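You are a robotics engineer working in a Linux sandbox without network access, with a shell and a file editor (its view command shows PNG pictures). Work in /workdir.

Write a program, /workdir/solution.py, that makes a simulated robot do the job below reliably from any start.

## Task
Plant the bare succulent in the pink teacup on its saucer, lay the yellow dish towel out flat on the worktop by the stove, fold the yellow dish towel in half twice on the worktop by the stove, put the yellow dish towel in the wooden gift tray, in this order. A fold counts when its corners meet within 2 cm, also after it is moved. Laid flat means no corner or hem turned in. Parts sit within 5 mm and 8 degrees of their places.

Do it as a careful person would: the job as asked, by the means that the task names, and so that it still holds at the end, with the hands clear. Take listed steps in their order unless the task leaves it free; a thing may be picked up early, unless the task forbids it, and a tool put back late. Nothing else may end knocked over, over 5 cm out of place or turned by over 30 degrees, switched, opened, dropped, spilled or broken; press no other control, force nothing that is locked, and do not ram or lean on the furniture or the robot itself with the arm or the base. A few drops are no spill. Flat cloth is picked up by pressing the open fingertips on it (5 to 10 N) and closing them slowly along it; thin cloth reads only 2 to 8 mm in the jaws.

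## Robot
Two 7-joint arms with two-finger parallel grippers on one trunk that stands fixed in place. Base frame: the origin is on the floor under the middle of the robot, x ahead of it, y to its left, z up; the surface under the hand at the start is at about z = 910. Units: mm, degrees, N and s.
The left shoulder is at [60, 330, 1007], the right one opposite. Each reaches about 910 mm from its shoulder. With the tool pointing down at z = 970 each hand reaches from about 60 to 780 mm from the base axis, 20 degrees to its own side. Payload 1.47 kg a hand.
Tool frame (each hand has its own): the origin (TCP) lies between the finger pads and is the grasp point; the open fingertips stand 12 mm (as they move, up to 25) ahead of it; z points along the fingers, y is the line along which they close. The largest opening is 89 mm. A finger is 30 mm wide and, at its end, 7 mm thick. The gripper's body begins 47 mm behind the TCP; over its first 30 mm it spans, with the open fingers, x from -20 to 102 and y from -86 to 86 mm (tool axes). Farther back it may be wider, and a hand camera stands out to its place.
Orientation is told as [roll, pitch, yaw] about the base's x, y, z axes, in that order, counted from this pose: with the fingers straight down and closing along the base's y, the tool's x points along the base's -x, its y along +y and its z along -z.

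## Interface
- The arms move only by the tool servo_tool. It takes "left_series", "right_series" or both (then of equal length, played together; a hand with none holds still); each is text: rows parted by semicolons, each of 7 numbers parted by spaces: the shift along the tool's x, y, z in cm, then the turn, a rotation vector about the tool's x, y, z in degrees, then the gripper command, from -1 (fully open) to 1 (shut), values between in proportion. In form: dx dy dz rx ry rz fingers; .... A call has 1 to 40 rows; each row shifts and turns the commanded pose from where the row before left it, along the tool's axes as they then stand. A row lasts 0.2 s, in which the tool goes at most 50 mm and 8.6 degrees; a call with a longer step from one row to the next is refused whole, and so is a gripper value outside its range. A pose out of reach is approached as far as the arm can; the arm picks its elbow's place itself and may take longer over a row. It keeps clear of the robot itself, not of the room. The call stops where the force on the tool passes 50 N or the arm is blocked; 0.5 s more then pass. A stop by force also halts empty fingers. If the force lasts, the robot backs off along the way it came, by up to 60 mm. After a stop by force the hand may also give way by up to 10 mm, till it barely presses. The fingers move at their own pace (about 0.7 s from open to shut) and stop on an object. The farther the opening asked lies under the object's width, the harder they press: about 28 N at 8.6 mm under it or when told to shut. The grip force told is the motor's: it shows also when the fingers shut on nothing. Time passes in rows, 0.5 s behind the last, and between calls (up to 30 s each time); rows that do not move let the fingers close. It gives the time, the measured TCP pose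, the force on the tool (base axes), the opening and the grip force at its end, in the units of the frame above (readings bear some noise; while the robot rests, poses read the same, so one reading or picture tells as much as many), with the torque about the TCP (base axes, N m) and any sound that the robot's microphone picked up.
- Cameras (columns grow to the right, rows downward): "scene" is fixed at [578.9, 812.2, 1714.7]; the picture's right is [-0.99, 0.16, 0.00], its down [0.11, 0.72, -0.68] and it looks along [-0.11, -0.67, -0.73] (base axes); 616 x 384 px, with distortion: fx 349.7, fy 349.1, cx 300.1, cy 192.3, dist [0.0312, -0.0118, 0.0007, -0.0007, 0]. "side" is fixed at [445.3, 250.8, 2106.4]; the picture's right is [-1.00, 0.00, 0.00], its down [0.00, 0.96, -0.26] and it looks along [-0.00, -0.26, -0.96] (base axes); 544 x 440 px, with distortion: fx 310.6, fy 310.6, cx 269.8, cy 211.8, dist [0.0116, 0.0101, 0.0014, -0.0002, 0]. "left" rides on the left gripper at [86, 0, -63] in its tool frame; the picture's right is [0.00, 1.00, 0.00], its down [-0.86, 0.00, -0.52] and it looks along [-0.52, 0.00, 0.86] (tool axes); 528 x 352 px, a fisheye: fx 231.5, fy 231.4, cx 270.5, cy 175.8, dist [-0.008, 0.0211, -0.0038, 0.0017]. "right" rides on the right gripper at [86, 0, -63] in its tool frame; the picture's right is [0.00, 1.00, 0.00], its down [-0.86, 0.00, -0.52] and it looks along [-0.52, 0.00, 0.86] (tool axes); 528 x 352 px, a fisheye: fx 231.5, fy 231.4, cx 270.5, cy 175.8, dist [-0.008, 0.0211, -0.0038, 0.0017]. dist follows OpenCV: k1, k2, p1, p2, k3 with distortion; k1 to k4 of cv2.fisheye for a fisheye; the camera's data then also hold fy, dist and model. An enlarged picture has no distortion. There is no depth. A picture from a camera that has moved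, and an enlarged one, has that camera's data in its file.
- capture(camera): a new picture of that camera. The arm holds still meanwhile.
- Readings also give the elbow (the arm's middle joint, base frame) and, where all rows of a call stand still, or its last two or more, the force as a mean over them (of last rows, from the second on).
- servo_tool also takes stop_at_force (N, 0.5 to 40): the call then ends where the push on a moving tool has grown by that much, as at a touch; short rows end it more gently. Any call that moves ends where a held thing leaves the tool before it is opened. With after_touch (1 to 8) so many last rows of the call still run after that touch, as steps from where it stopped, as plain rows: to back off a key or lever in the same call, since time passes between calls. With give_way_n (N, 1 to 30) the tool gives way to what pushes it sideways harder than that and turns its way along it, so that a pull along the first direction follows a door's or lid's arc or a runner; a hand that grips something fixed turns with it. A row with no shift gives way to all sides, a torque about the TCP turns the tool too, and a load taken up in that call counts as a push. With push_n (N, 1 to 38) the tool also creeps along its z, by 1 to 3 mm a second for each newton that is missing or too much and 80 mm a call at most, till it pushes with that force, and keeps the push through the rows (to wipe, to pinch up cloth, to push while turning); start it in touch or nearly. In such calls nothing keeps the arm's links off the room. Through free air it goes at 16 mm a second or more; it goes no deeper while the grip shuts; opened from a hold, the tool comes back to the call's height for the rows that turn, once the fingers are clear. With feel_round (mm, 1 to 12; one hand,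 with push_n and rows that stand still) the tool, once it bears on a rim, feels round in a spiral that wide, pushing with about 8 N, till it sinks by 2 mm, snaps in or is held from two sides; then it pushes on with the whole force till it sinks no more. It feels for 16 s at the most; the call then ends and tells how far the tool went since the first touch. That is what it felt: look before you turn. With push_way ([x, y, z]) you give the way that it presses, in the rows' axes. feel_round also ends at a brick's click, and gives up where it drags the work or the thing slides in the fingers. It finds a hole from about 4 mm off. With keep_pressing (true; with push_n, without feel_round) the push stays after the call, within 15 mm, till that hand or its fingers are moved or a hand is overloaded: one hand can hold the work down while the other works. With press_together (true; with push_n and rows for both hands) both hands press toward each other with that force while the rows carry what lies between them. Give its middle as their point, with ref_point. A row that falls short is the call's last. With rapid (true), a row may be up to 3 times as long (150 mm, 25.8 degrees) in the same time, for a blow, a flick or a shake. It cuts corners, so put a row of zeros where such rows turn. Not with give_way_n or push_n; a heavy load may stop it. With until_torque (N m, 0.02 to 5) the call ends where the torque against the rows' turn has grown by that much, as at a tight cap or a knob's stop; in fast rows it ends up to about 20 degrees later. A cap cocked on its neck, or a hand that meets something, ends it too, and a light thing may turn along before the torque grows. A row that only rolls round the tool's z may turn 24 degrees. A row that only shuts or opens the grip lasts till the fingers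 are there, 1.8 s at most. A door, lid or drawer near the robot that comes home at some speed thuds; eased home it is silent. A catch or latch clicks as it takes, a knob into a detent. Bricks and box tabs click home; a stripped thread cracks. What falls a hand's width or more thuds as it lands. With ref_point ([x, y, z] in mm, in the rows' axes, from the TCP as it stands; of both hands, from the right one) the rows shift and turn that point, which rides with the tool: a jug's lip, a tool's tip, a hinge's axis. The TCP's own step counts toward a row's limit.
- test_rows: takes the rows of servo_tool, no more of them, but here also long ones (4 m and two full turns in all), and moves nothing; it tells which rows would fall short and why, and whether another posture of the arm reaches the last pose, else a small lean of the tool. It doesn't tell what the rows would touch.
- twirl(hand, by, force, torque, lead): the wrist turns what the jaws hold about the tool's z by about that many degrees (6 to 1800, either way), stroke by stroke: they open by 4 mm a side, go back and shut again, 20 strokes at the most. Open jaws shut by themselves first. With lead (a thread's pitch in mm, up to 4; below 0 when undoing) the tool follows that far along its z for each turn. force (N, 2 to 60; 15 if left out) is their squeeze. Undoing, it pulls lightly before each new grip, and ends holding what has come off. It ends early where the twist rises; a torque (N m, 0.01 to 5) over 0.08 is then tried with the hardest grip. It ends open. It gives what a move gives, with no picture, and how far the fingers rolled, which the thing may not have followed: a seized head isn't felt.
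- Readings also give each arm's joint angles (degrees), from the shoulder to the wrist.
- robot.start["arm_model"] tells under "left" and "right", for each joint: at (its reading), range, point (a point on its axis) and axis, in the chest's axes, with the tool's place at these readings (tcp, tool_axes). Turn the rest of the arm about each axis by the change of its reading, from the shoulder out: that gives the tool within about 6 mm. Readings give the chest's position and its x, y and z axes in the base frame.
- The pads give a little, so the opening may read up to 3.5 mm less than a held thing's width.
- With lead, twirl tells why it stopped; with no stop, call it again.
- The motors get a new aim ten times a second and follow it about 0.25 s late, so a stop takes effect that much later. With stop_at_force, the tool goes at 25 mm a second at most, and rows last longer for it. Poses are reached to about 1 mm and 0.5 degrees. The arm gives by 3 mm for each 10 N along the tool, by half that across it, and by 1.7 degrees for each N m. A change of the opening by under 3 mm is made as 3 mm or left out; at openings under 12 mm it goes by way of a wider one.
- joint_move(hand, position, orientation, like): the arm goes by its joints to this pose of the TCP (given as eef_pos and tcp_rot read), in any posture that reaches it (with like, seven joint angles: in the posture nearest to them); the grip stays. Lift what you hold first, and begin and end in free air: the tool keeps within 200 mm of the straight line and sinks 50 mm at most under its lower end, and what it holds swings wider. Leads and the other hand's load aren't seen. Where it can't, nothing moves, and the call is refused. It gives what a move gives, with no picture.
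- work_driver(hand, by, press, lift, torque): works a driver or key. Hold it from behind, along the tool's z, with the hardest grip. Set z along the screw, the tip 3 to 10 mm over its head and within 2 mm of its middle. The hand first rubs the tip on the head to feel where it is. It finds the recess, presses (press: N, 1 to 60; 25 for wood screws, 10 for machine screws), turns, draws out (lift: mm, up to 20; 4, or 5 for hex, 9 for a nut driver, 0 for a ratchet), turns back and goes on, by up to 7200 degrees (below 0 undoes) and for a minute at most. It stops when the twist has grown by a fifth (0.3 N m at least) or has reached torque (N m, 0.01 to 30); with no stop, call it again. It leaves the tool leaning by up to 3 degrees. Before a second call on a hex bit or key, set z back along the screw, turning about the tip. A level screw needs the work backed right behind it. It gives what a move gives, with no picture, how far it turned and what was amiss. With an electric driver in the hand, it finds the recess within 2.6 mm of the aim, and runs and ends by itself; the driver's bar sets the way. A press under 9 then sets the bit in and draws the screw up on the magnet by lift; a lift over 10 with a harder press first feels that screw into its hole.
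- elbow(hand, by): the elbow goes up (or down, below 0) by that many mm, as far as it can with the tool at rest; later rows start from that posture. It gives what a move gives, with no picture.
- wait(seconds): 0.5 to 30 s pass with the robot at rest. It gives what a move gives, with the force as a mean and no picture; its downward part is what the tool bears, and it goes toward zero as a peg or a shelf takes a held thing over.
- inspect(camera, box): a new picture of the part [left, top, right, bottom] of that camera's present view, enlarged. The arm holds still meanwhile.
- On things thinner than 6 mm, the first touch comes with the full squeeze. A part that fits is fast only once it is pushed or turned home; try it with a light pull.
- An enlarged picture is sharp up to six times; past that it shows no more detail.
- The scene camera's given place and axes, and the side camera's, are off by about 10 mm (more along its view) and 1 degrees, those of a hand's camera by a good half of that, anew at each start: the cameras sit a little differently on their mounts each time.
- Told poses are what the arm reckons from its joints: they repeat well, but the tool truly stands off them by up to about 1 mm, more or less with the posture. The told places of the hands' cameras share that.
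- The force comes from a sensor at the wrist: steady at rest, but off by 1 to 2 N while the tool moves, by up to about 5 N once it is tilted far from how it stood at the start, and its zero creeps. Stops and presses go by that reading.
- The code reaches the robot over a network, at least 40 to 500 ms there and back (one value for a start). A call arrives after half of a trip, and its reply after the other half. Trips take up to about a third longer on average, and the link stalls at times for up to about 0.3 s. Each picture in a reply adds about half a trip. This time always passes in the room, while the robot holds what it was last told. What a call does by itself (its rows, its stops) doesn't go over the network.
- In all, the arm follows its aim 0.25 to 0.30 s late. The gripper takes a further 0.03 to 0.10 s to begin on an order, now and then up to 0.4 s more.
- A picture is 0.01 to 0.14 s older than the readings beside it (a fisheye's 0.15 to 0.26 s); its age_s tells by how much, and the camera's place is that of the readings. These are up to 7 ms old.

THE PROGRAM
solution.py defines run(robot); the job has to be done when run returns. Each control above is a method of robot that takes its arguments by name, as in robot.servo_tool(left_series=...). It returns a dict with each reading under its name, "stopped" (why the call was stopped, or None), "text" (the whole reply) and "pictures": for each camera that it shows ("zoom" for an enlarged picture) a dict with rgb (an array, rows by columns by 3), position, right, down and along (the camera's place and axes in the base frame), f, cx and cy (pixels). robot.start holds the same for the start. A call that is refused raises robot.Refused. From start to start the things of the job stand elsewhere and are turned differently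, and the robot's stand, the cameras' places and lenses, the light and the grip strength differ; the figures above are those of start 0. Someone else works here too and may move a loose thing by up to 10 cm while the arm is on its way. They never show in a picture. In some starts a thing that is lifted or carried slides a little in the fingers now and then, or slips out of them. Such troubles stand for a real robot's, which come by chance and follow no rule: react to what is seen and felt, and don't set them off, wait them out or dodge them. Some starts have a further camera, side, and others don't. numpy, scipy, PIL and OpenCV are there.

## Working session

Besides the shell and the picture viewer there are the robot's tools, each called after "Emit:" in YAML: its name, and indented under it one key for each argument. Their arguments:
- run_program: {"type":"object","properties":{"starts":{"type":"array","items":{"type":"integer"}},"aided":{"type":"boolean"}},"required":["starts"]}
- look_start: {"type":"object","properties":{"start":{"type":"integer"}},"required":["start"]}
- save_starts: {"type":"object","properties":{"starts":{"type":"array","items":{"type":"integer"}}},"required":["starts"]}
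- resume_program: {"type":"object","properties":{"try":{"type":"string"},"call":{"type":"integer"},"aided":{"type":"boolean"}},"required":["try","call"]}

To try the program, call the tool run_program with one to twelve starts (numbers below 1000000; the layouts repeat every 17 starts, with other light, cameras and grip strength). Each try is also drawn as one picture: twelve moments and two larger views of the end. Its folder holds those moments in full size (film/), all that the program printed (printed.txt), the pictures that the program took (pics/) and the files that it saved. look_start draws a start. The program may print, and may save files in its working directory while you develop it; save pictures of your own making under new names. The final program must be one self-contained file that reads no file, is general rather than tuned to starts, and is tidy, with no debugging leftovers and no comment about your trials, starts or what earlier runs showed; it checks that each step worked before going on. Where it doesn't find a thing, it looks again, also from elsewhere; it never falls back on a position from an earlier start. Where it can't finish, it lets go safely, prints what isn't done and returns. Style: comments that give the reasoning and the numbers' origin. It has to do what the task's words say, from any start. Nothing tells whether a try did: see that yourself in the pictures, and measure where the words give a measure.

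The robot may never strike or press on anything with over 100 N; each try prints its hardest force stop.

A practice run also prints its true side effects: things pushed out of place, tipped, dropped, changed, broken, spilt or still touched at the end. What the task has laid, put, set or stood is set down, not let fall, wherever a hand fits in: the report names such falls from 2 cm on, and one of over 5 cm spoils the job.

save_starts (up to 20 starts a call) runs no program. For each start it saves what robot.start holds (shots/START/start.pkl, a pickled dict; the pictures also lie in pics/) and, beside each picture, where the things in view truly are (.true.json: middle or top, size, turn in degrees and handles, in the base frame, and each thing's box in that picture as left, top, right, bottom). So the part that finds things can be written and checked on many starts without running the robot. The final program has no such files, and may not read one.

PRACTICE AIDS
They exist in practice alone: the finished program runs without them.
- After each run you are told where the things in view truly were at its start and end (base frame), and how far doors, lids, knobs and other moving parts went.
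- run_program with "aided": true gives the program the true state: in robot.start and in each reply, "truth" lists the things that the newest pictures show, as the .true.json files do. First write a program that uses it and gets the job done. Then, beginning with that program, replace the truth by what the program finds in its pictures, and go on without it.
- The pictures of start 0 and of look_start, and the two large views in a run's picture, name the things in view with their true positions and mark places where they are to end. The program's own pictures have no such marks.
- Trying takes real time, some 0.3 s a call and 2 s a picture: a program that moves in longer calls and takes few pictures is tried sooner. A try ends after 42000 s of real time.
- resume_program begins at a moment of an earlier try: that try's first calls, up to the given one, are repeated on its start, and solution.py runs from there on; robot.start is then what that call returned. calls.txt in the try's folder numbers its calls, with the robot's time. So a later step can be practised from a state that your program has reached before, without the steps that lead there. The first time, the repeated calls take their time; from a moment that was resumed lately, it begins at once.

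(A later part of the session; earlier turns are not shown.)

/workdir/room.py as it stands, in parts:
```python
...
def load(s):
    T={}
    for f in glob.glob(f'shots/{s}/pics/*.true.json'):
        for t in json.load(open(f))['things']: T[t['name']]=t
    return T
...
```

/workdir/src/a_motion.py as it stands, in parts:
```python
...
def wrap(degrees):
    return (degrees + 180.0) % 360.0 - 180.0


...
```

```bash
cd /workdir; cat src/h_plant.py; cat src/x_debug.py src/x_exp.py src/y_dev.py src/cal3.py; cat src/e29.py src/e25.py src/e17.py src/e28.py src/e14.py
```

```text
WELL = 6.0       # the height of the saucer's well, on which the cup stands
CLEAR_Y = -290   # from here on to the right the saucer is out of the towel's way


class Planter:
    """The right hand's work: the cup on its saucer, and the succulent in the cup."""

    hand = "right"

    def __init__(self, arms, eyes, views):
        self.arms, self.eyes = arms, eyes
        self.saucer = Thing("saucer", pink, 18, 56.5)
        self.cup = Thing("teacup", pink, 52, 27)
        self.plant = Thing("succulent", leaf, 52, 21)
        for thing in (self.saucer, self.cup, self.plant):
            find(eyes, thing, views)
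        self.clutter = clutter(eyes, views)
        self.clutter &= self.saucer.outside(WORKTOP.xy - self.saucer.xy, 0) > 15

    def over(self, xy, height, yaw, width):
        return in_reach(self.hand, Pose(at(xy, TABLE + height), yaw, width=width))

    def hover(self, thing, pose):
        """Comes to rest over the thing (pose gives the hand's pose for its place) and looks at it
        from there, till it is where the hand went: someone may have moved it meanwhile."""
        arms, hand = self.arms, self.hand
        for _ in range(5):
            guess, goal = thing.xy, pose(thing.xy)
            near = dist(goal.p, arms.place(hand)) < 30
            (arms.move if near else arms.travel)({hand: goal})
            view = self.eyes.snap(hand, lowest=0.5)
            if not thing.spot(self.eyes, [view], Sheet.around(guess, 120, 1.0)):
                report(thing)
                arms.travel({hand: vantage(hand, at(guess, TABLE), 180, 380)})
                find(self.eyes, thing, [self.eyes.snap(hand)])
            elif dist(thing.xy, guess) < 12:
                report(thing)
                return view
        raise Again(f"the {thing.name} did not stay in its place")

    def holding(self):
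        """The jaws are never asked to shut on these things, so they push only on one of them."""
        return self.arms.now[self.hand + "_grip_force"] > 5

    def carry(self, *poses, **options):
        self.arms.move({self.hand: list(poses)}, **options)
        if not self.holding():
            raise Again("what the hand carried slipped out")

    def come_down(self, pose):
        """Goes over this pose and down to it, with a stop at the first touch."""
        arms, hand = self.arms, self.hand
        arms.move({hand: [pose.but(p=at(pose.p, arms.aim[hand].p[2]))]})
        if not arms.move({hand: pose}, stop_at_force=2.5):
            raise Again("a finger met something")

    def withdraw(self, width):
        pose = self.arms.aim[self.hand].but(width=width)
        self.arms.move({self.hand: [pose] * 3 + [pose.but(p=at(pose.p, CRUISE))]}, speed=120)

    def clearance(self, xy):
        """The free radius round these places."""
        free = WORKTOP.read(gap_to(self.clutter, WORKTOP.step), xy)
        # The cup's handle reaches out to 45 mm.
        for thing, radius in ((self.cup, 45), (self.plant, 30)):
            free = np.minimum(free, np.linalg.norm(xy - thing.xy, axis=-1) - radius)
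        return free

    def make_room(self):
        """Slides the empty saucer, by a fingertip in its well, out of the towel's way: to the
        right, and if it can toward the wall."""
        arms, hand, start = self.arms, self.hand, self.saucer.xy
        places = np.vstack([start, Sheet((380, -450), (680, -150), 10).xy.reshape(-1, 2)])
        paths = start + np.linspace(0, 1, 30)[:, None, None] * (places - start)
        free = self.clearance(paths).min(0) >= min(70, self.clearance(start[None])[0] - 2)
        cost = (3 * np.maximum(places[:, 1] - CLEAR_Y, 0) + 0.5 * np.maximum(560 - places[:, 0], 0)
                + 0.2 * np.linalg.norm(places - start, axis=1) + 20 * (places != start).any(1))
        goal = places[np.argmin(cost + 1e4 * ~free)]
        print('  saucer', start, '->', goal)
        if dist(goal, start) > 0:
            self.hover(self.saucer, lambda xy: self.over(xy, 110, 180, 0))
            if dist(self.saucer.xy, start) > 15:
                raise Again("the saucer has been moved")
            arms.move({hand: self.over(self.saucer.xy, 45, 180, 0)})
            arms.touch(hand, 25)
            arms.move({hand: self.over(goal, arms.aim[hand].p[2] - TABLE, 180, 0)}, speed=80, push_n=4)
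            arms.move({hand: arms.aim[hand].shifted(80 * UP)})
            self.saucer.xy = goal

    def handle(self, view):
        """The heading of the cup's handle: the pink that lies outside the cup's body."""
        sheet = Sheet.around(self.cup.xy, 50, 1.0)
        layer = self.cup.layer(self.eyes, [view], sheet, self.cup.foot + 36)
        headings = np.arange(0, 360, 5.0)
        spokes = self.cup.xy + np.arange(36, 44)[:, None, None] * way(headings).T
        return headings[ndimage.gaussian_filter1d(sheet.read(layer, spokes).mean(0), 2, mode="wrap").argmax()]

    def take_cup(self):
        arms, hand, cup = self.arms, self.hand, self.cup
        self.arms.travel({hand: vantage(hand, at(cup.xy, TABLE + 40), 180, 230)})
        view = self.eyes.snap(hand)
        if not cup.spot(self.eyes, [view], Sheet.around(cup.xy, 130, 1.0)):
            find(self.eyes, cup, [view])
            raise Again("the teacup has been moved")
        report(cup)
        handle = self.handle(view)
        print('   handle', handle, TRUTH['pink teacup']['yaw'] % 360)
        # The jaws close at least 50 degrees from the handle, with the camera away from the wall.
        yaws = np.arange(120, 245, 5.0)
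        fingers = cup.xy + 50 * np.array([way(yaws + 90).T, way(yaws - 90).T])
        crowded = np.maximum(20 - WORKTOP.read(gap_to(self.clutter, WORKTOP.step), fingers), 0).sum(0)
        yaw = yaws[np.argmin(np.abs(yaws - 170) + 3 * crowded + 10 * np.maximum(np.abs(wrap(2 * (yaws - handle))) - 70, 0))]
        self.hover(cup, lambda xy: self.over(xy, 110, yaw, 80))
        self.come_down(self.over(cup.xy, cup.foot - TABLE + 38, yaw, 80))
        arms.move({hand: arms.aim[hand].but(width=45)}, least_rows=4)
        print('   grip', arms.opening(hand), arms.now['right_grip_force'])
        if not (self.holding() and arms.opening(hand) < 58):
            raise Again("the teacup is not in the jaws")

    def bring(self, thing, height, width):
        """Carries the held thing over the saucer, its foot this high, and lowers it till it stands."""
        arms, hand = self.arms, self.hand
        grip = arms.aim[hand]
        level = lambda xy, foot: grip.but(p=at(xy, grip.p[2] + TABLE + foot - thing.foot))
        self.carry(level(grip.p, 85), level(self.saucer.xy, 85), speed=150)
        self.saucer.spot(self.eyes, [self.eyes.snap(hand, lowest=0.5)], Sheet.around(self.saucer.xy, 120, 1.0))
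        report(self.saucer)
        self.carry(level(self.saucer.xy, 85), level(self.saucer.xy, height), speed=100)
        self.saucer.spot(self.eyes, [self.eyes.snap(hand, lowest=0.5)], Sheet.around(self.saucer.xy, 120, 1.0))
        report(self.saucer)
        self.carry(level(self.saucer.xy, height))
        arms.touch(hand, height, 2.0, 20)
        print('   stands at', arms.place(hand)[2] - grip.p[2] + thing.foot - TABLE, arms.now['stopped'] is not None, arms.opening(hand))
        self.withdraw(width)
        arms.travel({hand: vantage(hand, at(self.saucer.xy, TABLE + 40), 180, 200)})
        self.eyes.close_up(hand, at(self.saucer.xy, TABLE + 40), 75)
        print('   RESULT', [(TRUTH[n]['centre'], TRUTH[n]['yaw'], TRUTH[n]['tilt']) for n in ('small pink saucer', 'pink teacup', 'bare succulent')])

    def take_plant(self):
        arms, hand, plant = self.arms, self.hand, self.plant

        def pose(xy, height):
            # The hand comes in from the left, where the worktop is free, turned from the wall
            # as far as its 72 mm half-width needs.
            yaw = 180 - np.degrees(np.arcsin(np.clip((WALL - 15 - xy[0]) / 72, 0, 0.9)))
            return in_reach(hand, Pose(at(xy, TABLE + height), yaw, -15 * way(yaw), 66))

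        self.hover(plant, lambda xy: pose(xy, 130))
        self.come_down(pose(plant.xy, 70))
        # Closing in the smallest steps, the jaws stop at the lightest grip that they can give.
        for width in range(52, 36, -3):
            arms.move({hand: arms.aim[hand].but(width=width)}, least_rows=2)
            if self.holding():
                print('   grip', width, arms.opening(hand), arms.now['right_grip_force'])
                return
        raise Again("the succulent is not in the jaws")

    def run(self):
        self.make_room()
        self.take_cup()
        self.bring(self.cup, 22, 76)
        self.take_plant()
        self.bring(self.plant, 66, 62)

import time, pickle
np.set_printoptions(precision=1, suppress=True, linewidth=200)
TRUTH = {}
_call = Arms.call
NCALL=[0]; VERB=[True]
def _dbg_call(self, name, **a):
    t = time.time()
    r = _call(self, name, **a)
    NCALL[0]+=1
    for th in r.get('truth', []) or []: TRUTH[th['name']] = th
    if name == "servo_tool" and VERB[0]:
        hs = [h for h in HANDS if h + '_series' in a]
        s = ''
        for h in hs:
            m = self.measured(h, 0)
            s += f" {h[0]}:{m.p} y{m.yaw:.0f} l{m.lean.round()} F{self.force(h)} w{self.opening(h)} g{r[h+'_grip_force']:.0f} j7 {r[h+'_joint angles'][6]:.0f} el{r[h+'_elbow'][2]:.0f}"
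        extra = [l for l in r['text'].split('\n') if not (l.split(':')[0] in r)]
        print(f"#{NCALL[0]} t{r['clock']} rt{time.time()-t:.0f}", s, (r['stopped'] or '')[:90], ' | '.join(extra)[:200] if not r['stopped'] else '')
    return r
Arms.call = _dbg_call
def truth_init(robot):
    for th in robot.start.get('truth', []) or []: TRUTH[th['name']] = th
def towel_truth(tag=''):
    t = TRUTH.get('yellow dish towel')
    if t is None: return None
    C = np.array(t['own_corners'])
    print('  T', tag, *[','.join(str(int(v)) for v in c-[0,0,910]) for c in C], 'open', t['lies_open'], 'top', int(t['top_z']-910), 'd', *[int(dist(C[i], C[(i+1) % 4])) for i in range(4)], int(dist(C[0],C[2])), int(dist(C[1],C[3])))
    return C
_move = Arms.move
def _dbg_move(self, goals, *args, **kw):
    ok = _move(self, goals, *args, **kw)
    if not ok and not self.now['stopped']:
        g = {h: [v[-1] if isinstance(v, list) else v] for h, v in goals.items()}
        tr = self.plan(g, 230, 42, 1)
        try:
            r = self.robot.test_rows(**{h + '_series': self.series(p[:41]) for h, p in tr.items()})
            NCALL[0] += 1
            print('  SHORT of', {h: (v[0].p, v[0].yaw) for h, v in g.items()}, r['text'][:400], 'elbows', self.now['left_elbow'], self.now['right_elbow'])
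        except Exception as e: print('  SHORT', e)
        if STRICT[0]: raise SystemError('short')
    if not ok and STRICT[0] and 'left the tool' in (self.now['stopped'] or ''): raise SystemError('slip')
    return ok
STRICT = [False]
Arms.move = _dbg_move
def setup(robot):
    global a; STRICT[0]=True
    truth_init(robot)
    a = Arms(robot)
    return a
def cap(c): return a.call('capture', camera=c)['pictures'][c]
def zoom(h, box=(90,0,450,300)): return a.call('inspect', camera=h, box=list(box))['pictures']['zoom']
def pinch(h, xy, yaw, w=40, lean=(0,0), push=6, rows=6):
    P = Pose(at(xy,960), yaw, lean, w)
    a.move({h: [P.but(p=at(xy,1050)),P]})
    a.move({h: P.but(p=at(xy,915))}, stop_at_force=3, speed=50)
    a.move({h: a.aim[h].but(width=0)}, least_rows=rows, push_n=push)
def edge_pair(mid, ang, half, z, lean=0, yl=270, yr=90, w=0):
    u = way(ang); v = way(ang+90)
    return {'left': Pose(at(np.array(mid)+v*half, z), yl+ang, lean*u, w), 'right': Pose(at(np.array(mid)-v*half, z), yr+ang, lean*u, w)}
def chain(*pairs): return {h: [p[h] for p in pairs] for h in HANDS}
def topview(h='left', c=(450,30)):
    a.move({h: Pose([c[0]-60, c[1]+(90 if h=='left' else -90), 1290], 270 if h=='left' else 90, [15,0])})
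    return zoom(h)

import os
from PIL import Image
KEEP=[]
_eyes_snap, _eyes_close = Eyes.snap, Eyes.close_up
SAVED=[0]
def save_cloth(c, view, tag, marks=()):
    rgb,_=view.lay_out(c.sheet, c.level); im=np.ascontiguousarray(np.clip(rgb*1.1,0,255).astype(np.uint8))
    im[~c.seen]//=3
    f=lambda p: tuple(int(round(v)) for v in ((np.array(p[:2])-c.sheet.low)/c.sheet.step)[::-1])
    for p in c.ring[::3]: cv2.circle(im,f(p),0,(255,0,0),-1)
    for t in c.tips():
        for h in t.hems: cv2.line(im,f(t.xy),f(t.xy+25*way(h)),(0,0,255),1)
    if 'yellow dish towel' in TRUTH:
        for i,p in enumerate(TRUTH['yellow dish towel']['own_corners']):
            if c.sheet.upright: p=[p[0],p[2]]
            cv2.circle(im,f(p),4,(0,255,255),1); cv2.putText(im,str(i),f(np.array(p[:2])+[0,8]),0,.5,(0,255,255))
    for m in marks: cv2.circle(im,f(m),3,(255,0,255),-1)
    if c.sheet.upright: im=np.rot90(im)
    SAVED[0]+=1
    Image.fromarray(im).save(f'c{int(A[0].now["clock"]):04d}_{SAVED[0]:02d}_{tag}.png')
    KEEP.append((tag,view.hand,view.picture,c.sheet.low,c.sheet.shape,c.sheet.step,dict(TRUTH),c.sheet.upright,c.level))
    pickle.dump((KEEP,E[0].mount,E[0].cast),open('views.pkl','wb'))
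A=[None]; E=[None]
_cloth_init=Cloth.__init__
def _dbg_cloth(self,eyes,view,sheet,level=TABLE+2):
    _cloth_init(self,eyes,view,sheet,level)
    import sys
    f=sys._getframe(1); name=f.f_code.co_name
    if name=='look': name=f.f_back.f_code.co_name
    save_cloth(self,view,name.replace('take_','')+('U' if sheet.upright else ''))
Cloth.__init__=_dbg_cloth
_pinch=Towel.pinch
def _dbg_pinch(self,pinches,*r,**k):
    t=a.now['clock']; ok=_pinch(self,pinches,*r,**k)
    print(f'  PINCH t{t:.0f}+{a.now["clock"]-t:.0f} #{NCALL[0]}',*[f"{h[0]} {np.round(p.xy)} y{a.aim[h].yaw:.0f} w{p.width:.0f}>{a.opening(h)} g{a.now[h+'_grip_force']:.0f}" for h,p in pinches.items()],ok)
    return ok
Towel.pinch=_dbg_pinch
def begin(robot,survey=True):
    global eyes,tw
    setup(robot); VERB[0]=False; STRICT[0]=False; A[0]=a; eyes=E[0]=Eyes(a)
    if survey: eyes.survey()
    else:
        import builtins
        eyes.mount,eyes.cast=CAL
    if 'tray' not in TRUTH: cap('scene')
    tr=TRUTH['tray']; u=way(tr['yaw']); ymin=tr['top'][1]-abs(u[1])*125-abs(u[0])*160
    tw=Towel(a,eyes,min(ymin-200,100)); print('cy',round(tw.middle))
CAL=({'left': np.array([-2.09, -4.084, -5.76, -0.039, 0.127, -0.545]), 'right': np.array([0.214, 1.408, 1.404, -0.565, -0.712, 0.562])},{'left': np.array([0.113, 0.0, -0.131]), 'right': np.array([0.134, 0.0, -0.158])})
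def side_look(h, xy, frm, d=170, z=70):
    # a low view of a place from the heading frm
    eye=at(np.array(xy)+d*way(frm),TABLE+z+90)
    P=Pose(eye,frm+180)
    for _ in range(12): P.lean+=np.degrees(unit(at(xy,TABLE)-eye)-P.axes@SIGHT)[:2]
    P.p=eye-P.axes@CAMERA; P.yaw=wrist_yaw(h,P.p,P.yaw)
    a.travel({h:P}); return eyes.close_up(h,at(xy,TABLE+10),110)
def run(robot):
    global tw
    begin(robot,False); tw=Folder(a,eyes,0)
    p=tw.patch((460,40),250); print(p.sides,p.flaw)
    tw.lay_again(p); a.travel({'right':parked('right')})
    p=tw.patch((450,0),250); print('#',NCALL[0],p.sides,p.flaw); towel_truth('relaid')
    p=tw.fold(p,LONG,10,(0,20,10))
    tw.turn(p,90)
    p=tw.patch((410,0),220); print('#',NCALL[0],p.sides,p.flaw); towel_truth('turned')
    p=tw.fold(p,SHORT,10,(0,20,10))
def move_tray(home,to):
    (p,yaw),(q,yaw2)=home,to
    G=lambda p,yaw,z,w:Pose(at(p+121*way(yaw-90),TABLE+z+tips_ahead(w)),180+yaw,width=w)
    a.travel({'left':G(p,yaw,70,36)}); a.move({'left':[G(p,yaw,22,36),G(p,yaw,22,18),G(p,yaw,22,0),G(p,yaw,22,0)]},speed=120)
    print(' rim',a.opening('left'),a.force('left'))
    a.move({'left':G(q,yaw2,22,0)},speed=100); print(' rim',a.opening('left'),a.force('left'))
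    a.move({'left':[G(q,yaw2,22,26),G(q,yaw2,22,26),G(q,yaw2,22,26),G(q,yaw2,90,26)]},speed=120); cap('scene'); print(TRUTH['tray'])
def transfer(patch):
    t=np.array(TRUTH['tray']['top'][:2]); home=(t,wrap(TRUTH['tray']['yaw']+90)); load=(np.array([470,tw.line+225.]),0.)
    move_tray(home,load); print('#',NCALL[0])
    y=tw.take_hem(patch); L=patch.sides.max()-18; tx,ty=TRUTH['tray']['top'][:2]; sk=wrap(TRUTH['tray']['yaw']+90)
    H=lambda s,z,l:tw.hem(*(np.array([tx,ty])+s*way(sk)),z,l,0,sk)
    tw.through(tw.hem(215,y,60),tw.hem(300,y,L+70),H(135,L+70,35),speed=150); print([a.force(h) for h in HANDS],[a.aim[h].lean for h in HANDS]); cap('scene'); towel_truth('top')
    tw.through(H(130,L+20,35),H(60,L-30,35),H(-50,60,28),H(-85,25,22),speed=100); cap('scene'); zoom('left'); towel_truth('down'); print([a.force(h) for h in HANDS])
    tw.let_go(*(np.array([tx,ty])-85*way(sk)),25,sk,22,18)
    a.travel({'right':parked('right')}); cap('scene'); towel_truth('in')
    move_tray(load,home)
    p=tw.patch(t,200); print(p.sides,p.flaw); towel_truth('end')
def run(robot):
    global tw
    begin(robot,False); tw=Folder(a,eyes,tw.middle); tw.line=0
    p=tw.patch((460,40),250); print(p.sides,p.flaw)
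    p=tw.fold(p)
    tw.turn(p,90)
    p=tw.patch((410,0),220); print('#',NCALL[0],p.sides,p.flaw); towel_truth('turned')
    p=tw.fold(p)
    tw.turn(p,-90)
    p=tw.patch((410,0),170); print('#',NCALL[0],p.sides,p.flaw); towel_truth('turned')
    transfer(p)
def gather(poses, up=19):
    a.travel({h:p.but(width=88).shifted(-tips_ahead(88)*p.axes[:,2]+25*UP) for h,p in poses.items()})
    for h in poses: a.touch(h,35)
    S={h:a.aim[h] for h in poses}
    f=lambda h,w,d:S[h].but(width=w).shifted(-S[h].axes[:,2]*(tips_ahead(w)-tips_ahead(88))-UP*d)
    steps=[(w,6) for w in np.r_[88,np.linspace(88,30,15),30]]+[(30,-3),(36,-3),(36,-up),(24,-up),(12,-up),(0,-up)]
    a.move({h:[f(h,*s) for s in steps] for h in poses})
    for h in poses: tw.held[h]=0
    print('  GATHER',[(h,a.opening(h)) for h in poses]); cap('scene'); towel_truth()
def laydown(half,end_mid,span,yaws,apart=10,lean=45):
    d=way(180)
    def st(c,z,l=0): return {h:Pose(at(c+SIDE[h]*span/2*way(90),TABLE+z),yaws[h],-l*d-SIDE[h]*way(90)*apart,0) for h in HANDS}
    start=end_mid-d*(half+60)
    tw.through(st(start,half+45),speed=150); cap('scene'); towel_truth('top')
    tw.through(st(start+d*40,half+5,lean*.2),st(end_mid-d*50,55,lean),st(end_mid,30,lean),speed=120); cap('scene'); towel_truth('down'); print('#',NCALL[0])
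    tw.release(*HANDS,width=26)
    a.move({h:a.aim[h].shifted(at(d*40,30)) for h in HANDS},speed=100)
    a.move({h:a.aim[h].shifted(at(d*0,100)) for h in HANDS})
    a.travel({h:parked(h) for h in HANDS})
def fold1():
    cap('scene'); C=towel_truth()[:,:2]
    E={'left':(C[0]+C[3])/2+[5,6],'right':(C[1]+C[2])/2+[5,0]}; u=unit(E['left']-E['right'])
    gather({h:Pose(at(E[h]-SIDE[h]*16*u,TABLE),wrist_yaw(h,E[h],heading(-SIDE[h]*u))) for h in HANDS}); zoom('left'); zoom('right')
    span=dist(a.aim['left'].p,a.aim['right'].p)
    tw.through({h:a.aim[h].shifted(UP*225) for h in HANDS},speed=150)
    laydown(225,np.array([320.,30]),span,INWARD,0)
def fold2():
    c=tw.look('left',(420,tw.middle),250,350,180); C=towel_truth()[:,:2]
    m=C.mean(0); v=unit(C[0]+C[3]-C[1]-C[2]); n=np.array([v[1],-v[0]]); M=c.sheet.xy[c.mask]-m; s=M[abs(M@v)<30]@n
    a.travel({'left':parked('left')})
    H=m+n*((C-m).dot(n).min()-15); Cc=m+n*(s.min()+15)
    gather({'left':Pose(at(H,TABLE),heading(n))})
    L=a.aim['left']; a.move({'left':L.but(lean=25*way(255),p=L.p-at(10*way(255),0))})
    gather({'right':Pose(at(Cc+3*n,TABLE),heading(n)+180,10*n)}); zoom('right')
    S={h:a.aim[h] for h in HANDS}; span=dist(S['left'].p[:2]+10*way(255),S['right'].p[:2])-2; mid=(H+Cc)/2; h0=heading(n)
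    def st(z,s):
        hd=h0+s*(90-h0); c=mid+s*(np.array([540,30])-mid)
        ln={'right':way(hd)*10,'left':25*way(255)*(1-s)-way(90)*10*s}
        return {h:S[h].but(p=at(c+SIDE[h]*span/2*way(hd),TABLE+z),lean=ln[h],yaw=S[h].yaw+hd-h0) for h in HANDS}
    tw.through(st(120,0),*[st(203,s) for s in np.linspace(0,1,7)],speed=150)
    laydown(158,np.array([360.,30]),span,{h:a.aim[h].yaw for h in HANDS})
    print('#',NCALL[0]); c=tw.look('left',(420,tw.middle),200,280,180); C=towel_truth()[:,:2]
NAMES={'saucer':'small pink saucer','teacup':'pink teacup','succulent':'bare succulent','tray':'tray'}
LOG=[]
def true_xy(name):
    t=TRUTH[NAMES[name]]; c=np.array((t.get('centre') or t.get('top'))[:2])
    return c-9*way(t['yaw']) if name=='teacup' else c
def report(th): print(f'   {th.name} #{NCALL[0]} score {th.score:.2f} err', th.xy-true_xy(th.name), 'hand', a.place('right'))
_c2=Arms.call
def _log(self,name,**k):
    r=_c2(self,name,**k)
    if name in('capture','inspect'):
        LOG.append((NCALL[0],k['camera'],list(r['pictures'].values())[0],dict(TRUTH),a.opening(k['camera']) if k['camera'] in HANDS else 0))
    return r
Arms.call=_log
def run(robot):
    global eyes
    setup(robot); VERB[0]=False; STRICT[0]=False; A[0]=a; eyes=E[0]=Eyes(a)
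    views=eyes.survey()
    try:
        a.travel({'left':parked('left')})
        p=Planter(a,eyes,views); p.run()
    except (Again,Failed) as e: print('AGAIN',e)
    pickle.dump((LOG,eyes.mount,eyes.cast),open('log.pkl','wb'))
def run(robot):
    begin(robot)
    try:
        k,span=tw.take_diagonal(TRUTH['yellow dish towel']['centre'][:2])
        print('diagonal #',NCALL[0])
        tw.take_short_edge(k,span)
        print('short #',NCALL[0],tw.held)
        tw.spread()
        print('spread #',NCALL[0])
        tw.look('left',(460,tw.middle),300,420); towel_truth()
    except Again as e: print('AGAIN',e)
```

```bash
cd /workdir; ls runs/045_start3 runs/045_start3/pics | head -100; cat runs/045_start3/printed.txt | cut -c1-220 | head -80; cat lib.py mont.py
```

```text
runs/045_start3:
c0192_01_patch.png
c0205_02_near_corner.png
c0205_03_near_corner.png
c0233_04_patch.png
c0247_05_near_corner.png
c0247_06_near_corner.png
c0267_07_near_corner.png
c0267_08_near_corner.png
c0272_09_near_corner.png
c0272_10_near_corner.png
c0277_11_near_corner.png
c0277_12_near_corner.png
c0284_13_near_corner.png
c0284_14_near_corner.png
c0289_15_near_corner.png
c0289_16_near_corner.png
c0295_17_near_corner.png
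c0295_18_near_corner.png
c0300_19_near_corner.png
c0300_20_near_corner.png
c0306_21_near_corner.png
c0306_22_near_corner.png
c0310_23_near_corner.png
c0310_24_near_corner.png
c0316_25_near_corner.png
c0316_26_near_corner.png
c0320_27_near_corner.png
c0320_28_near_corner.png
c0327_29_near_corner.png
c0327_30_near_corner.png
c0338_31_patch.png
c0354_32_patch.png
c0367_33_near_corner.png
c0367_34_near_corner.png
c0384_35_near_corner.png
c0384_36_near_corner.png
c0390_37_near_corner.png
c0390_38_near_corner.png
c0395_39_near_corner.png
c0395_40_near_corner.png
c0400_41_near_corner.png
c0400_42_near_corner.png
c0404_43_near_corner.png
c0404_44_near_corner.png
c0410_45_near_corner.png
c0410_46_near_corner.png
c0414_47_near_corner.png
c0414_48_near_corner.png
c0419_49_near_corner.png
c0419_50_near_corner.png
c0423_51_near_corner.png
c0423_52_near_corner.png
c0429_53_near_corner.png
c0429_54_near_corner.png
c0433_55_near_corner.png
c0433_56_near_corner.png
calls.txt
film
film.png
pics
printed.txt
solution.py
views.pkl

runs/045_start3/pics:
107_left.json
107_left.png
108_zoom.json
108_zoom.png
116_left.json
116_left.png
117_zoom.json
117_zoom.png
118_right.json
118_right.png
119_zoom.json
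119_zoom.png
124_zoom.json
124_zoom.png
132_left.json
132_left.png
133_zoom.json
133_zoom.png
141_left.json
141_left.png
142_zoom.json
142_zoom.png
143_right.json
143_right.png
144_zoom.json
144_zoom.png
149_zoom.json
149_zoom.png
155_left.json
155_left.png
156_zoom.json
156_zoom.png
157_right.json
157_right.png
cy 50
[462.4 309.7 450.4 321.7] 19.751070424241217
   corners [ 176.   160.9  175.4 -158.6]
  T over 625,166,2 628,-138,5 177,-155,-1 177,159,-10 open 0.98 top 9 d 304 451 314 448 551 540
  HEM # 16 [2.0, 2.0] [18.2 18.8]
  T gripped 618,171,2 627,-136,5 182,-152,22 178,153,27 open 1.0 top 27 d 307 445 305 441 542 534
# 25 [460.8 319.6 453.8 321.9] 15.380952902091401
  T relaid 228,179,1 215,-130,1 669,-156,1 683,154,1 open 1.0 top 6 d 309 454 310 455 553 547
   corners [ 175.   159.6  177.6 -157.6]
  T over 175,155,-10 180,-154,-11 630,-156,1 628,157,1 open 0.99 top 6 d 309 450 313 453 551 545
  HEM # 38 [2.0, 2.4] [19.3 16.4]
  T gripped 177,149,27 179,-139,24 619,-161,1 621,154,1 open 1.0 top 27 d 288 441 315 444 540 530
  TRAILED # 42
   corners [ 268.   157.6  262.  -161.5]
  T apex 524,149,215 523,-141,214 271,-158,6 272,157,2 open 0.61 top 215 d 290 327 315 330 449 443
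   corners [ 274.4  158.4  261.4 -181. ]
   lift [0. 0.] pad [270.9  -1.7] -1.6 short [-18.4 -11.9] aside -9.2
  T placed 259,148,34 252,-141,33 247,-157,6 257,157,2 open 0.51 top 34 d 289 31 314 33 306 299
   corners [ 253.3  156.2  235.3 -161.7]
  T apex 510,131,214 504,-159,213 244,-157,7 259,157,2 open 0.62 top 214 d 290 331 314 329 443 452
   corners [ 257.1  158.8  228.9 -178.9]
   lift [20. 20.] pad [250.2  -2.4] -3.7 short [-15.7  -6.7] aside -7.4
  T placed 244,147,34 226,-141,33 222,-154,6 245,158,2 open 0.51 top 34 d 288 30 312 33 303 301
   corners [ 243.5  159.   192.1 -156.9]
  T apex 491,123,213 472,-166,213 220,-155,6 246,158,2 open 0.6 top 213 d 289 326 314 325 439 447
   corners [ 243.8  166.9  185.5 -167.6]
   lift [10. 10.] pad [223.8   1.9] -9.8 short [-11.   -7.3] aside -1.9
  T placed 233,151,33 185,-133,33 181,-143,6 243,166,2 open 0.5 top 33 d 288 29 315 35 299 306
   corners [ 239.1  166.7  172.9 -146.3]
  T apex 475,106,213 425,-178,214 181,-143,6 243,166,2 open 0.6 top 214 d 288 322 315 319 437 443
   corners [ 243.4  168.3  157.7 -148. ]
   lift [1.2 4.1] pad [211.9   9.8] -12.5 short [-15.9   2.4] aside -1.2
  T placed 231,158,35 167,-124,33 162,-136,-10 232,169,2 open 0.51 top 35 d 289 44 313 34 305 301
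   corners [ 229.6  170.9  175.2 -143.2]
  T apex 465,105,216 403,-179,214 166,-136,-18 231,169,2 open 0.59 top 216 d 290 334 312 323 449 442
   corners [ 233.2  177.   150.8 -156. ]
   lift [-11.5   6. ] pad [208.1  12.1] -10.3 short [-14.5   9.7] aside -5.1
  T placed 219,161,34 168,-122,33 164,-137,-23 217,172,2 open 0.51 top 34 d 287 58 314 33 308 299
   corners [ 213.   172.9  177.3 -144.9]
  T apex 453,114,214 400,-170,214 166,-137,-25 217,171,2 open 0.59 top 214 d 288 336 313 322 449 441
   corners [ 241.2  160.9  150.8 -158.5]
   lift [-23.1  13.8] pad [200.8  12.2] -6.9 short [-41.4  12.7] aside -12.6
  T placed 203,163,34 169,-125,33 174,-139,-56 178,172,-19 open 0.48 top 34 d 290 90 313 59 316 301
  FOLDED # 119 [192.9 318.1 231.3 329.6] 8.495835119744218
  T folded 311,157,8 271,-152,6 174,-138,-56 178,172,-19 open 0.48 top 17 d 311 115 312 136 331 338
# 126 [318.3 249.  323.3 252.2] 10.100060961361136
  T turned 253,29,9 560,-28,6 534,-172,5 228,-114,1 open 0.55 top 12 d 312 146 311 145 345 342
   corners [ 173.   122.5  175.6 -124.1]
  T over 174,27,3 488,22,6 488,-124,5 175,-119,-5 open 0.54 top 12 d 314 146 313 146 348 343
  HEM # 139 [2.4, 2.0] [21.5 18.7]
  T gripped 171,26,8 484,20,6 477,-129,1 179,-114,27 open 0.54 top 27 d 313 149 299 141 343 333
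  TRAILED # 143
   corners [ 261.4  139.3  270.1 -119.9]
  T apex 540,127,17 244,57,1 275,-117,1 457,-115,145 open 0.39 top 145 d 304 176 232 286 360 309
   corners [ 280.8  138.1  275.1 -121.3]
   lift [0. 0.] pad [273.8   9.4] 1.3 short [-31.4 -16.9] aside -1.6
  T placed 387,163,1 234,57,1 279,-122,1 260,-104,34 open 0.31 top 42 d 186 184 42 297 304 166
   corners [ 244.1  138.8  273.  -122.6]
  T apex 532,127,18 234,57,1 280,-122,1 451,-101,145 open 0.39 top 145 d 306 184 224 273 354 304
   corners [ 256.7  132.2  278.9 -120.9]
   lift [20. 20.] pad [266.7   7.4] 5.7 short [-23.8 -18. ] aside -3.4
  T placed 371,163,1 231,58,1 283,-122,1 263,-107,34 open 0.29 top 50 d 175 187 41 292 298 171
   corners [ 241.4  136.6  276.2 -123.4]
  T apex 507,145,15 231,58,1 283,-122,1 449,-92,146 open 0.37 top 146 d 289 187 222 276 348 301
   corners [ 258.   133.4  278.5 -122.3]
   lift [10. 10.] pad [266.9   7.2] 7.0 short [-28.1 -14.4] aside -2.2
  T placed 369,166,1 227,60,1 283,-123,1 264,-106,34 open 0.3 top 47 d 177 191 41 293 301 173
   corners [ 219.1  133.   276.2 -124.3]
  T apex 519,137,16 227,60,1 283,-123,1 451,-87,145 open 0.38 top 145 d 302 191 224 267 351 304
   corners [ 238.5  128.4  285.5 -125.3]
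   lift [-12.5  -1.5] pad [255.8   4.4] 11.9 short [-30.  -20.9] aside -5.7
  T placed 345,173,1 216,54,1 291,-126,1 263,-109,35 open 0.3 top 46 d 175 195 47 295 303 173
   corners [ 209.5  125.5  282.4 -127.2]
  T apex 501,154,16 216,54,1 289,-126,1 452,-75,145 open 0.38 top 145 d 302 194 223 267 351 305
   corners [ 209.7  119.2  256.4 -138. ]
   lift [-36.5 -18.2] pad [254.    0.1] 15.5 short [-10.4  15.9] aside -4.8
  T placed 337,156,7 176,33,-2 261,-139,1 270,-113,35 open 0.32 top 53 d 202 191 43 278 304 177
   corners [ 165.7  110.8  253.6 -139.6]
  T apex 456,156,17 176,33,-2 260,-139,1 427,-73,146 open 0.4 top 146 d 306 191 230 264 354 310
  SHORT of {'left': (array([221.1,  95.3, 925.1]), 288.75143504225906), 'right': (array([286.3, -96.6, 964.4]), 108.75143504225906)} every row is in reach elbows [-197.0, 364.9, 1152.9] [-112.0, -448.0, 1219.1]
import glob,pickle,time
import numpy as np
from PIL import Image
DEBUG=True
for _f in sorted(glob.glob('/workdir/src/[a-j]_*.py')): exec(compile(open(_f).read(),_f,'exec'))
np.set_printoptions(precision=2, suppress=True, linewidth=200)
def load_views(d):
    K,mount,cast=pickle.load(open(d+'/views.pkl','rb'))
    e=Eyes(None); e.mount,e.cast=mount,cast
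    out=[]
    for tag,h,pic,low,shape,step,T,*r in K:
        out.append((tag,View(h,pic,mount[h]),Sheet(low,low+(np.array(shape)-1)*step,step,*r[:1]),T,*r[1:]))
    return e,out
def tile(ims,cols,w,name='v/m.png'):
    ims=[cv2.resize(np.ascontiguousarray(i),(w,w),interpolation=cv2.INTER_AREA if i.shape[0]>w else cv2.INTER_LINEAR) for i in ims]
    ims=[i if i.ndim==3 else np.dstack([i]*3) for i in ims]
    ims+= [ims[0]*0]*(-len(ims)%cols)
    Image.fromarray(np.vstack([np.hstack(ims[i:i+cols]) for i in range(0,len(ims),cols)])).save(name)
def draw(c,view,tag='',T=None,marks=()):
    rgb,_=view.lay_out(c.sheet, c.level); im=np.ascontiguousarray(rgb.copy()); im[~c.seen]//=3
    f=lambda p: tuple(int(round(v)) for v in ((np.array(p[:2])-c.sheet.low)/c.sheet.step)[::-1])
    k=max(1,im.shape[0]//300)
    if len(c.ring): cv2.polylines(im,[np.array([f(p) for p in c.ring])],True,(255,0,0),k)
    for t in c.tips():
        for h in t.hems: cv2.line(im,f(t.xy),f(t.xy+25*way(h)),(0,0,255),k+1)
    if T and 'yellow dish towel' in T:
        for p in T['yellow dish towel']['own_corners']: cv2.circle(im,f(p),3*k,(0,255,255),k)
    for m in marks: cv2.circle(im,f(m),3*k,(255,0,255),-1)
    cv2.putText(im,tag,(3,14*k),0,.45*k,(0,255,0),k)
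    return im
import json,os
def load_pic(f):
    p=json.load(open(f[:-3]+'json')); p['rgb']=np.array(Image.open(f).convert('RGB')); return p
class FakeArms:
    def __init__(s,pics): s.pics=pics
    def move(s,*a,**k): return True
    def call(s,name,**k):
        if name=='capture': return {'pictures':{k['camera']:s.pics[k['camera']].pop(0)}}
def load_survey(d):
    c=d+'/svy.pkl'
    pics={h:[load_pic(f) for f in sorted(glob.glob(f'{d}/pics/*_{h}.png'))[1:4]] for h in HANDS}
    if os.path.exists(c):
        e=Eyes(None); e.mount,e.cast=pickle.load(open(c,'rb'))
        V=[View(h,pics[h][i],e.mount[h]) for i in range(3) for h in HANDS]
    else:
        e=Eyes(FakeArms(pics)); V=e.survey(); pickle.dump((e.mount,e.cast),open(c,'wb'))
    n=int(d.split('start')[1])%17
    T={}
    for f in glob.glob(f'shots/{n}/pics/*.true.json')+glob.glob(f'shots/{n}/*.true.json'):
        j=json.load(open(f))
        for t in (j if isinstance(j,list) else j['things']): T[t['name']]=t
    return e,V,T
import sys
from PIL import Image,ImageDraw
out=sys.argv[1]; cols=int(sys.argv[2]); w=int(sys.argv[3]); fs=sys.argv[4:]
ims=[Image.open(f).convert('RGB') for f in fs]
ims=[im.resize((w,int(im.height*w/im.width)),Image.LANCZOS) for im in ims]
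h=max(i.height for i in ims); rows=(len(ims)+cols-1)//cols
M=Image.new('RGB',(w*cols,h*rows))
for i,(im,f) in enumerate(zip(ims,fs)):
    ImageDraw.Draw(im).text((3,3),'/'.join(f.split('/')[-3:]).replace('pics/','').replace('.png',''),fill=(255,0,0))
    M.paste(im,((i%cols)*w,(i//cols)*h))
M.save(out)
```

```bash
cd /workdir; python3 mont.py v/m.png 4 400 runs/045_start3/c0233_04* runs/045_start3/c0247_0[56]* runs/045_start3/c0267_0[78]* runs/045_start3/c0272_*  runs/045_start3/c0277* runs/045_start3/c0284* runs/045_start3/c0354*
```

```text
(no output)
```

View /workdir/v/m.png

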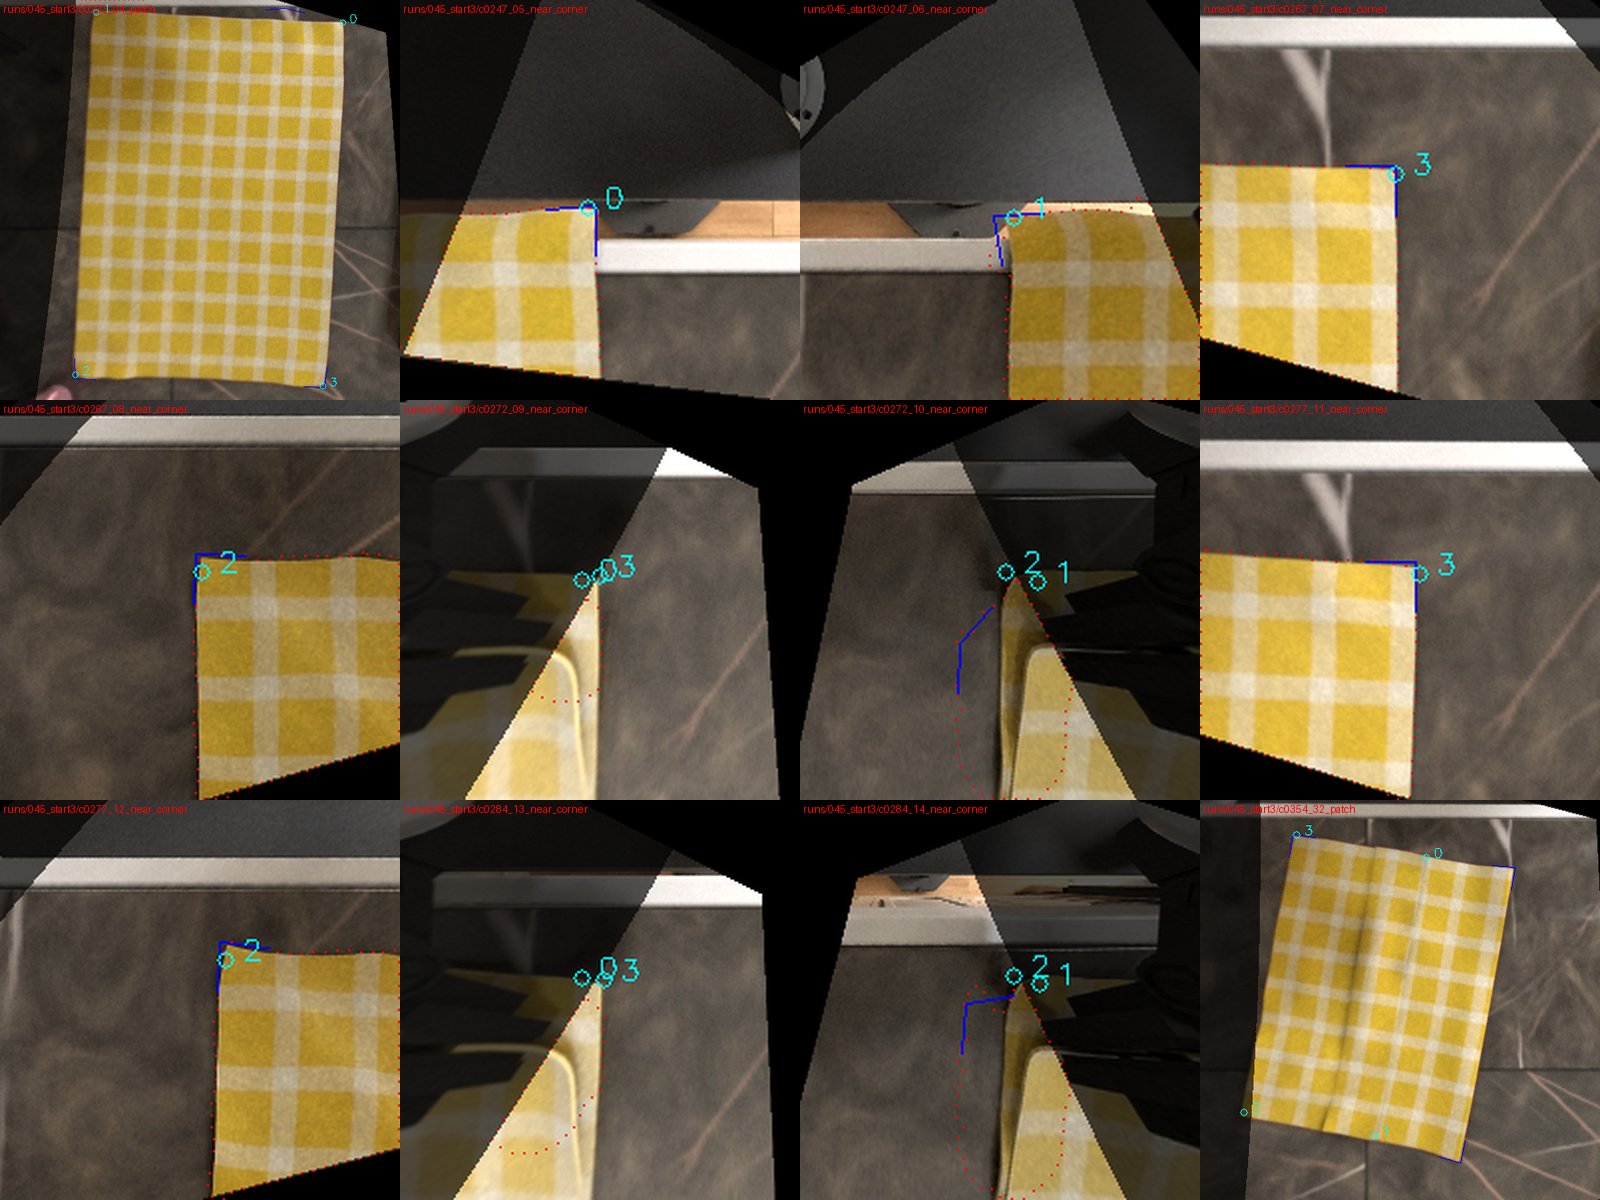

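```bash
cd /workdir; cat > t10.py <<'EOF'
from lib import *
for n in range(17):
    T={}
    for f in glob.glob(f'shots/{n}/pics/*.true.json')+glob.glob(f'shots/{n}/*.true.json'):
        j=json.load(open(f))
        for t in (j if isinstance(j,list) else j['things']): T[t['name']]=t
    g=lambda k:np.array((T[k].get('centre') or T[k].get('top'))[:2]).round().astype(int)
    print(n,'sau',g('small pink saucer'),'cup',g('pink teacup'),'suc',g('bare succulent'),'tow',g('yellow dish towel'),int(T['yellow dish towel']['top_z']-910),'tray',g('tray'),round(wrap(T['tray']['yaw']+90)))
for k in ('small pink saucer','pink teacup','bare succulent','yellow dish towel','tray'): print(T[k])
print(list(T))
EOF
python3 t10.py; ls runs | tail -12; ls runs/044_start*/pics | grep zoom
```

```text
0 sau [ 423 -155] cup [ 636 -259] suc [ 704 -349] tow [620  68] 88 tray [572 393] -22
1 sau [ 522 -450] cup [ 690 -453] suc [ 730 -616] tow [ 606 -141] 74 tray [636 195] -4
2 sau [ 418 -210] cup [634 -30] suc [ 731 -265] tow [704 117] 90 tray [492 491] -6
3 sau [ 609 -307] cup [ 682 -174] suc [ 657 -434] tow [588 -21] 73 tray [496 391] -6
4 sau [ 536 -353] cup [ 663 -267] suc [ 684 -448] tow [559  -6] 73 tray [535 471] 7
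5 sau [ 478 -195] cup [ 673 -338] suc [ 443 -350] tow [697   7] 80 tray [524 473] -12
6 sau [ 573 -280] cup [ 706 -235] suc [ 765 -419] tow [598 -93] 66 tray [552 305] -27
7 sau [ 514 -314] cup [ 670 -246] suc [ 644 -418] tow [607 -28] 78 tray [516 366] -6
8 sau [ 561 -138] cup [ 727 -345] suc [ 475 -354] tow [707  34] 75 tray [564 311] -6
9 sau [ 497 -260] cup [ 699 -249] suc [ 692 -499] tow [605 -54] 75 tray [499 310] 6
10 sau [ 373 -348] cup [ 644 -234] suc [ 549 -412] tow [610 -88] 75 tray [618 326] 12
11 sau [480 -69] cup [ 714 -118] suc [ 625 -257] tow [609  65] 77 tray [567 504] -27
12 sau [ 567 -317] cup [ 581 -180] suc [ 705 -343] tow [564 -43] 68 tray [577 433] -2
13 sau [ 445 -308] cup [ 651 -232] suc [ 714 -408] tow [602 -50] 70 tray [602 372] 5
14 sau [ 530 -300] cup [ 710 -205] suc [ 694 -392] tow [658  31] 76 tray [566 410] -2
15 sau [ 486 -186] cup [ 701 -228] suc [ 704 -326] tow [654 -12] 63 tray [616 467] -4
16 sau [ 427 -133] cup [ 688 -170] suc [ 637 -277] tow [699  71] 81 tray [542 518] -2
{'name': 'small pink saucer', 'centre': [427.0, -133.0, 919.0], 'size': [113.0, 113.0, 18.0], 'yaw': 146.0, 'tilt': 0, 'foot_top_z': [910.0, 928.0], 'box': [128, 142, 172, 188]}
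{'name': 'pink teacup', 'centre': [688.0, -170.0, 936.0], 'size': [72.0, 54.0, 52.0], 'yaw': -91.0, 'tilt': 0, 'foot_top_z': [910.0, 962.0], 'box': [150, 234, 170, 256]}
{'name': 'bare succulent', 'centre': [637.0, -277.0, 945.0], 'size': [48.0, 48.0, 70.0], 'yaw': -174.0, 'tilt': 0, 'foot_top_z': [910.0, 980.0], 'box': [115, 221, 137, 246]}
{'name': 'yellow dish towel', 'centre': [699.0, 71.0, 936.0], 'corners': [[809.0, 52.0, 928.0], [665.0, 151.0, 926.0], [565.0, 125.0, 931.0], [776.0, -11.0, 911.0]], 'top_z': 991.0, 'own_corners': [[565.0, 125.0, 931.0], [665.0, 151.0, 926.0], [776.0, -11.0, 911.0], [623.0, 106.0, 959.0]], 'lies_open': 0.18, 'box': [213, 215, 273, 282]}
{'name': 'tray', 'top': [542.0, 518.0, 917.0], 'size': [236.0, 306.0], 'yaw': -92.0}
['small pink saucer', 'pink teacup', 'bare succulent', 'yellow dish towel', 'worktop by the stove', 'tray', 'green trellis dome', 'sweet pea seedling', 'old red saucepan', 'blue trellis hoop', 'beaded cane']
039_start3
040_start4
041_start3
042_start3
043_start13
044_start0
044_start1
044_start10
044_start11
044_start6
044_start9
045_start3
046_zoom.json
046_zoom.png
067_zoom.json
067_zoom.png
037_zoom.json
037_zoom.png
061_zoom.json
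061_zoom.png
046_zoom.json
046_zoom.png
069_zoom.json
069_zoom.png
047_zoom.json
047_zoom.png
070_zoom.json
070_zoom.png
046_zoom.json
046_zoom.png
044_zoom.json
044_zoom.png
```

```bash
cd /workdir; python3 mont.py v/m.png 4 380 runs/044_start*/pics/*zoom.png; cat runs/044_start0/printed.txt | cut -c1-200; python3 -c "
import json,glob
for f in glob.glob('shots/16/pics/*scene.true.json')+glob.glob('shots/16/*scene.true.json'):
    j=json.load(open(f))
    for t in (j if isinstance(j,list) else j['things']):
        if 'worktop' in t['name']: print(t)
"
```

```text
  saucer [ 423. -154.] -> [ 560. -360.]
   saucer #15 score 0.74 err [-2.  0.] hand [ 424.  -154.8 1019.5]
   teacup #21 score 0.72 err [-2.1  1.2] hand [ 562.7 -253.1 1096.9]
   handle 310.0 311.0
   teacup #23 score 0.61 err [-2.1  0.2] hand [ 628.6 -251.  1019.2]
   grip 53.6 22.3
   saucer #28 score 0.57 err [-1.  0.] hand [ 560.4 -360.3 1033.1]
   saucer #30 score 0.57 err [-1.  0.] hand [ 559.  -354.9  969.7]
   stands at 4.899999999999977 True 53.6
   RESULT [([560.0, -355.0, 919.0], -49.0, 0), ([567.0, -362.0, 941.0], -49.0, 0), ([704.0, -349.0, 945.0], -71.0, 0)]
   succulent #38 score 0.67 err [-2.  0.] hand [ 702.3 -349.2 1039.2]
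   grip 46 47.2 17.3
   saucer #45 score 0.59 err [-2. -1.] hand [ 559.7 -353.7 1066.9]
   saucer #47 score 0.59 err [-2. -1.] hand [ 558.2 -356.2 1045.9]
   stands at 16.899999999999977 True 47.2
   RESULT [([560.0, -355.0, 919.0], -49.0, 0), ([566.0, -362.0, 941.0], -49.0, 0), ([559.0, -357.0, 962.0], -72.0, 0)]
{'name': 'worktop by the stove', 'top': [510.0, 50.0, 910.0], 'size': [1322.0, 624.0], 'yaw': -90.0}
```

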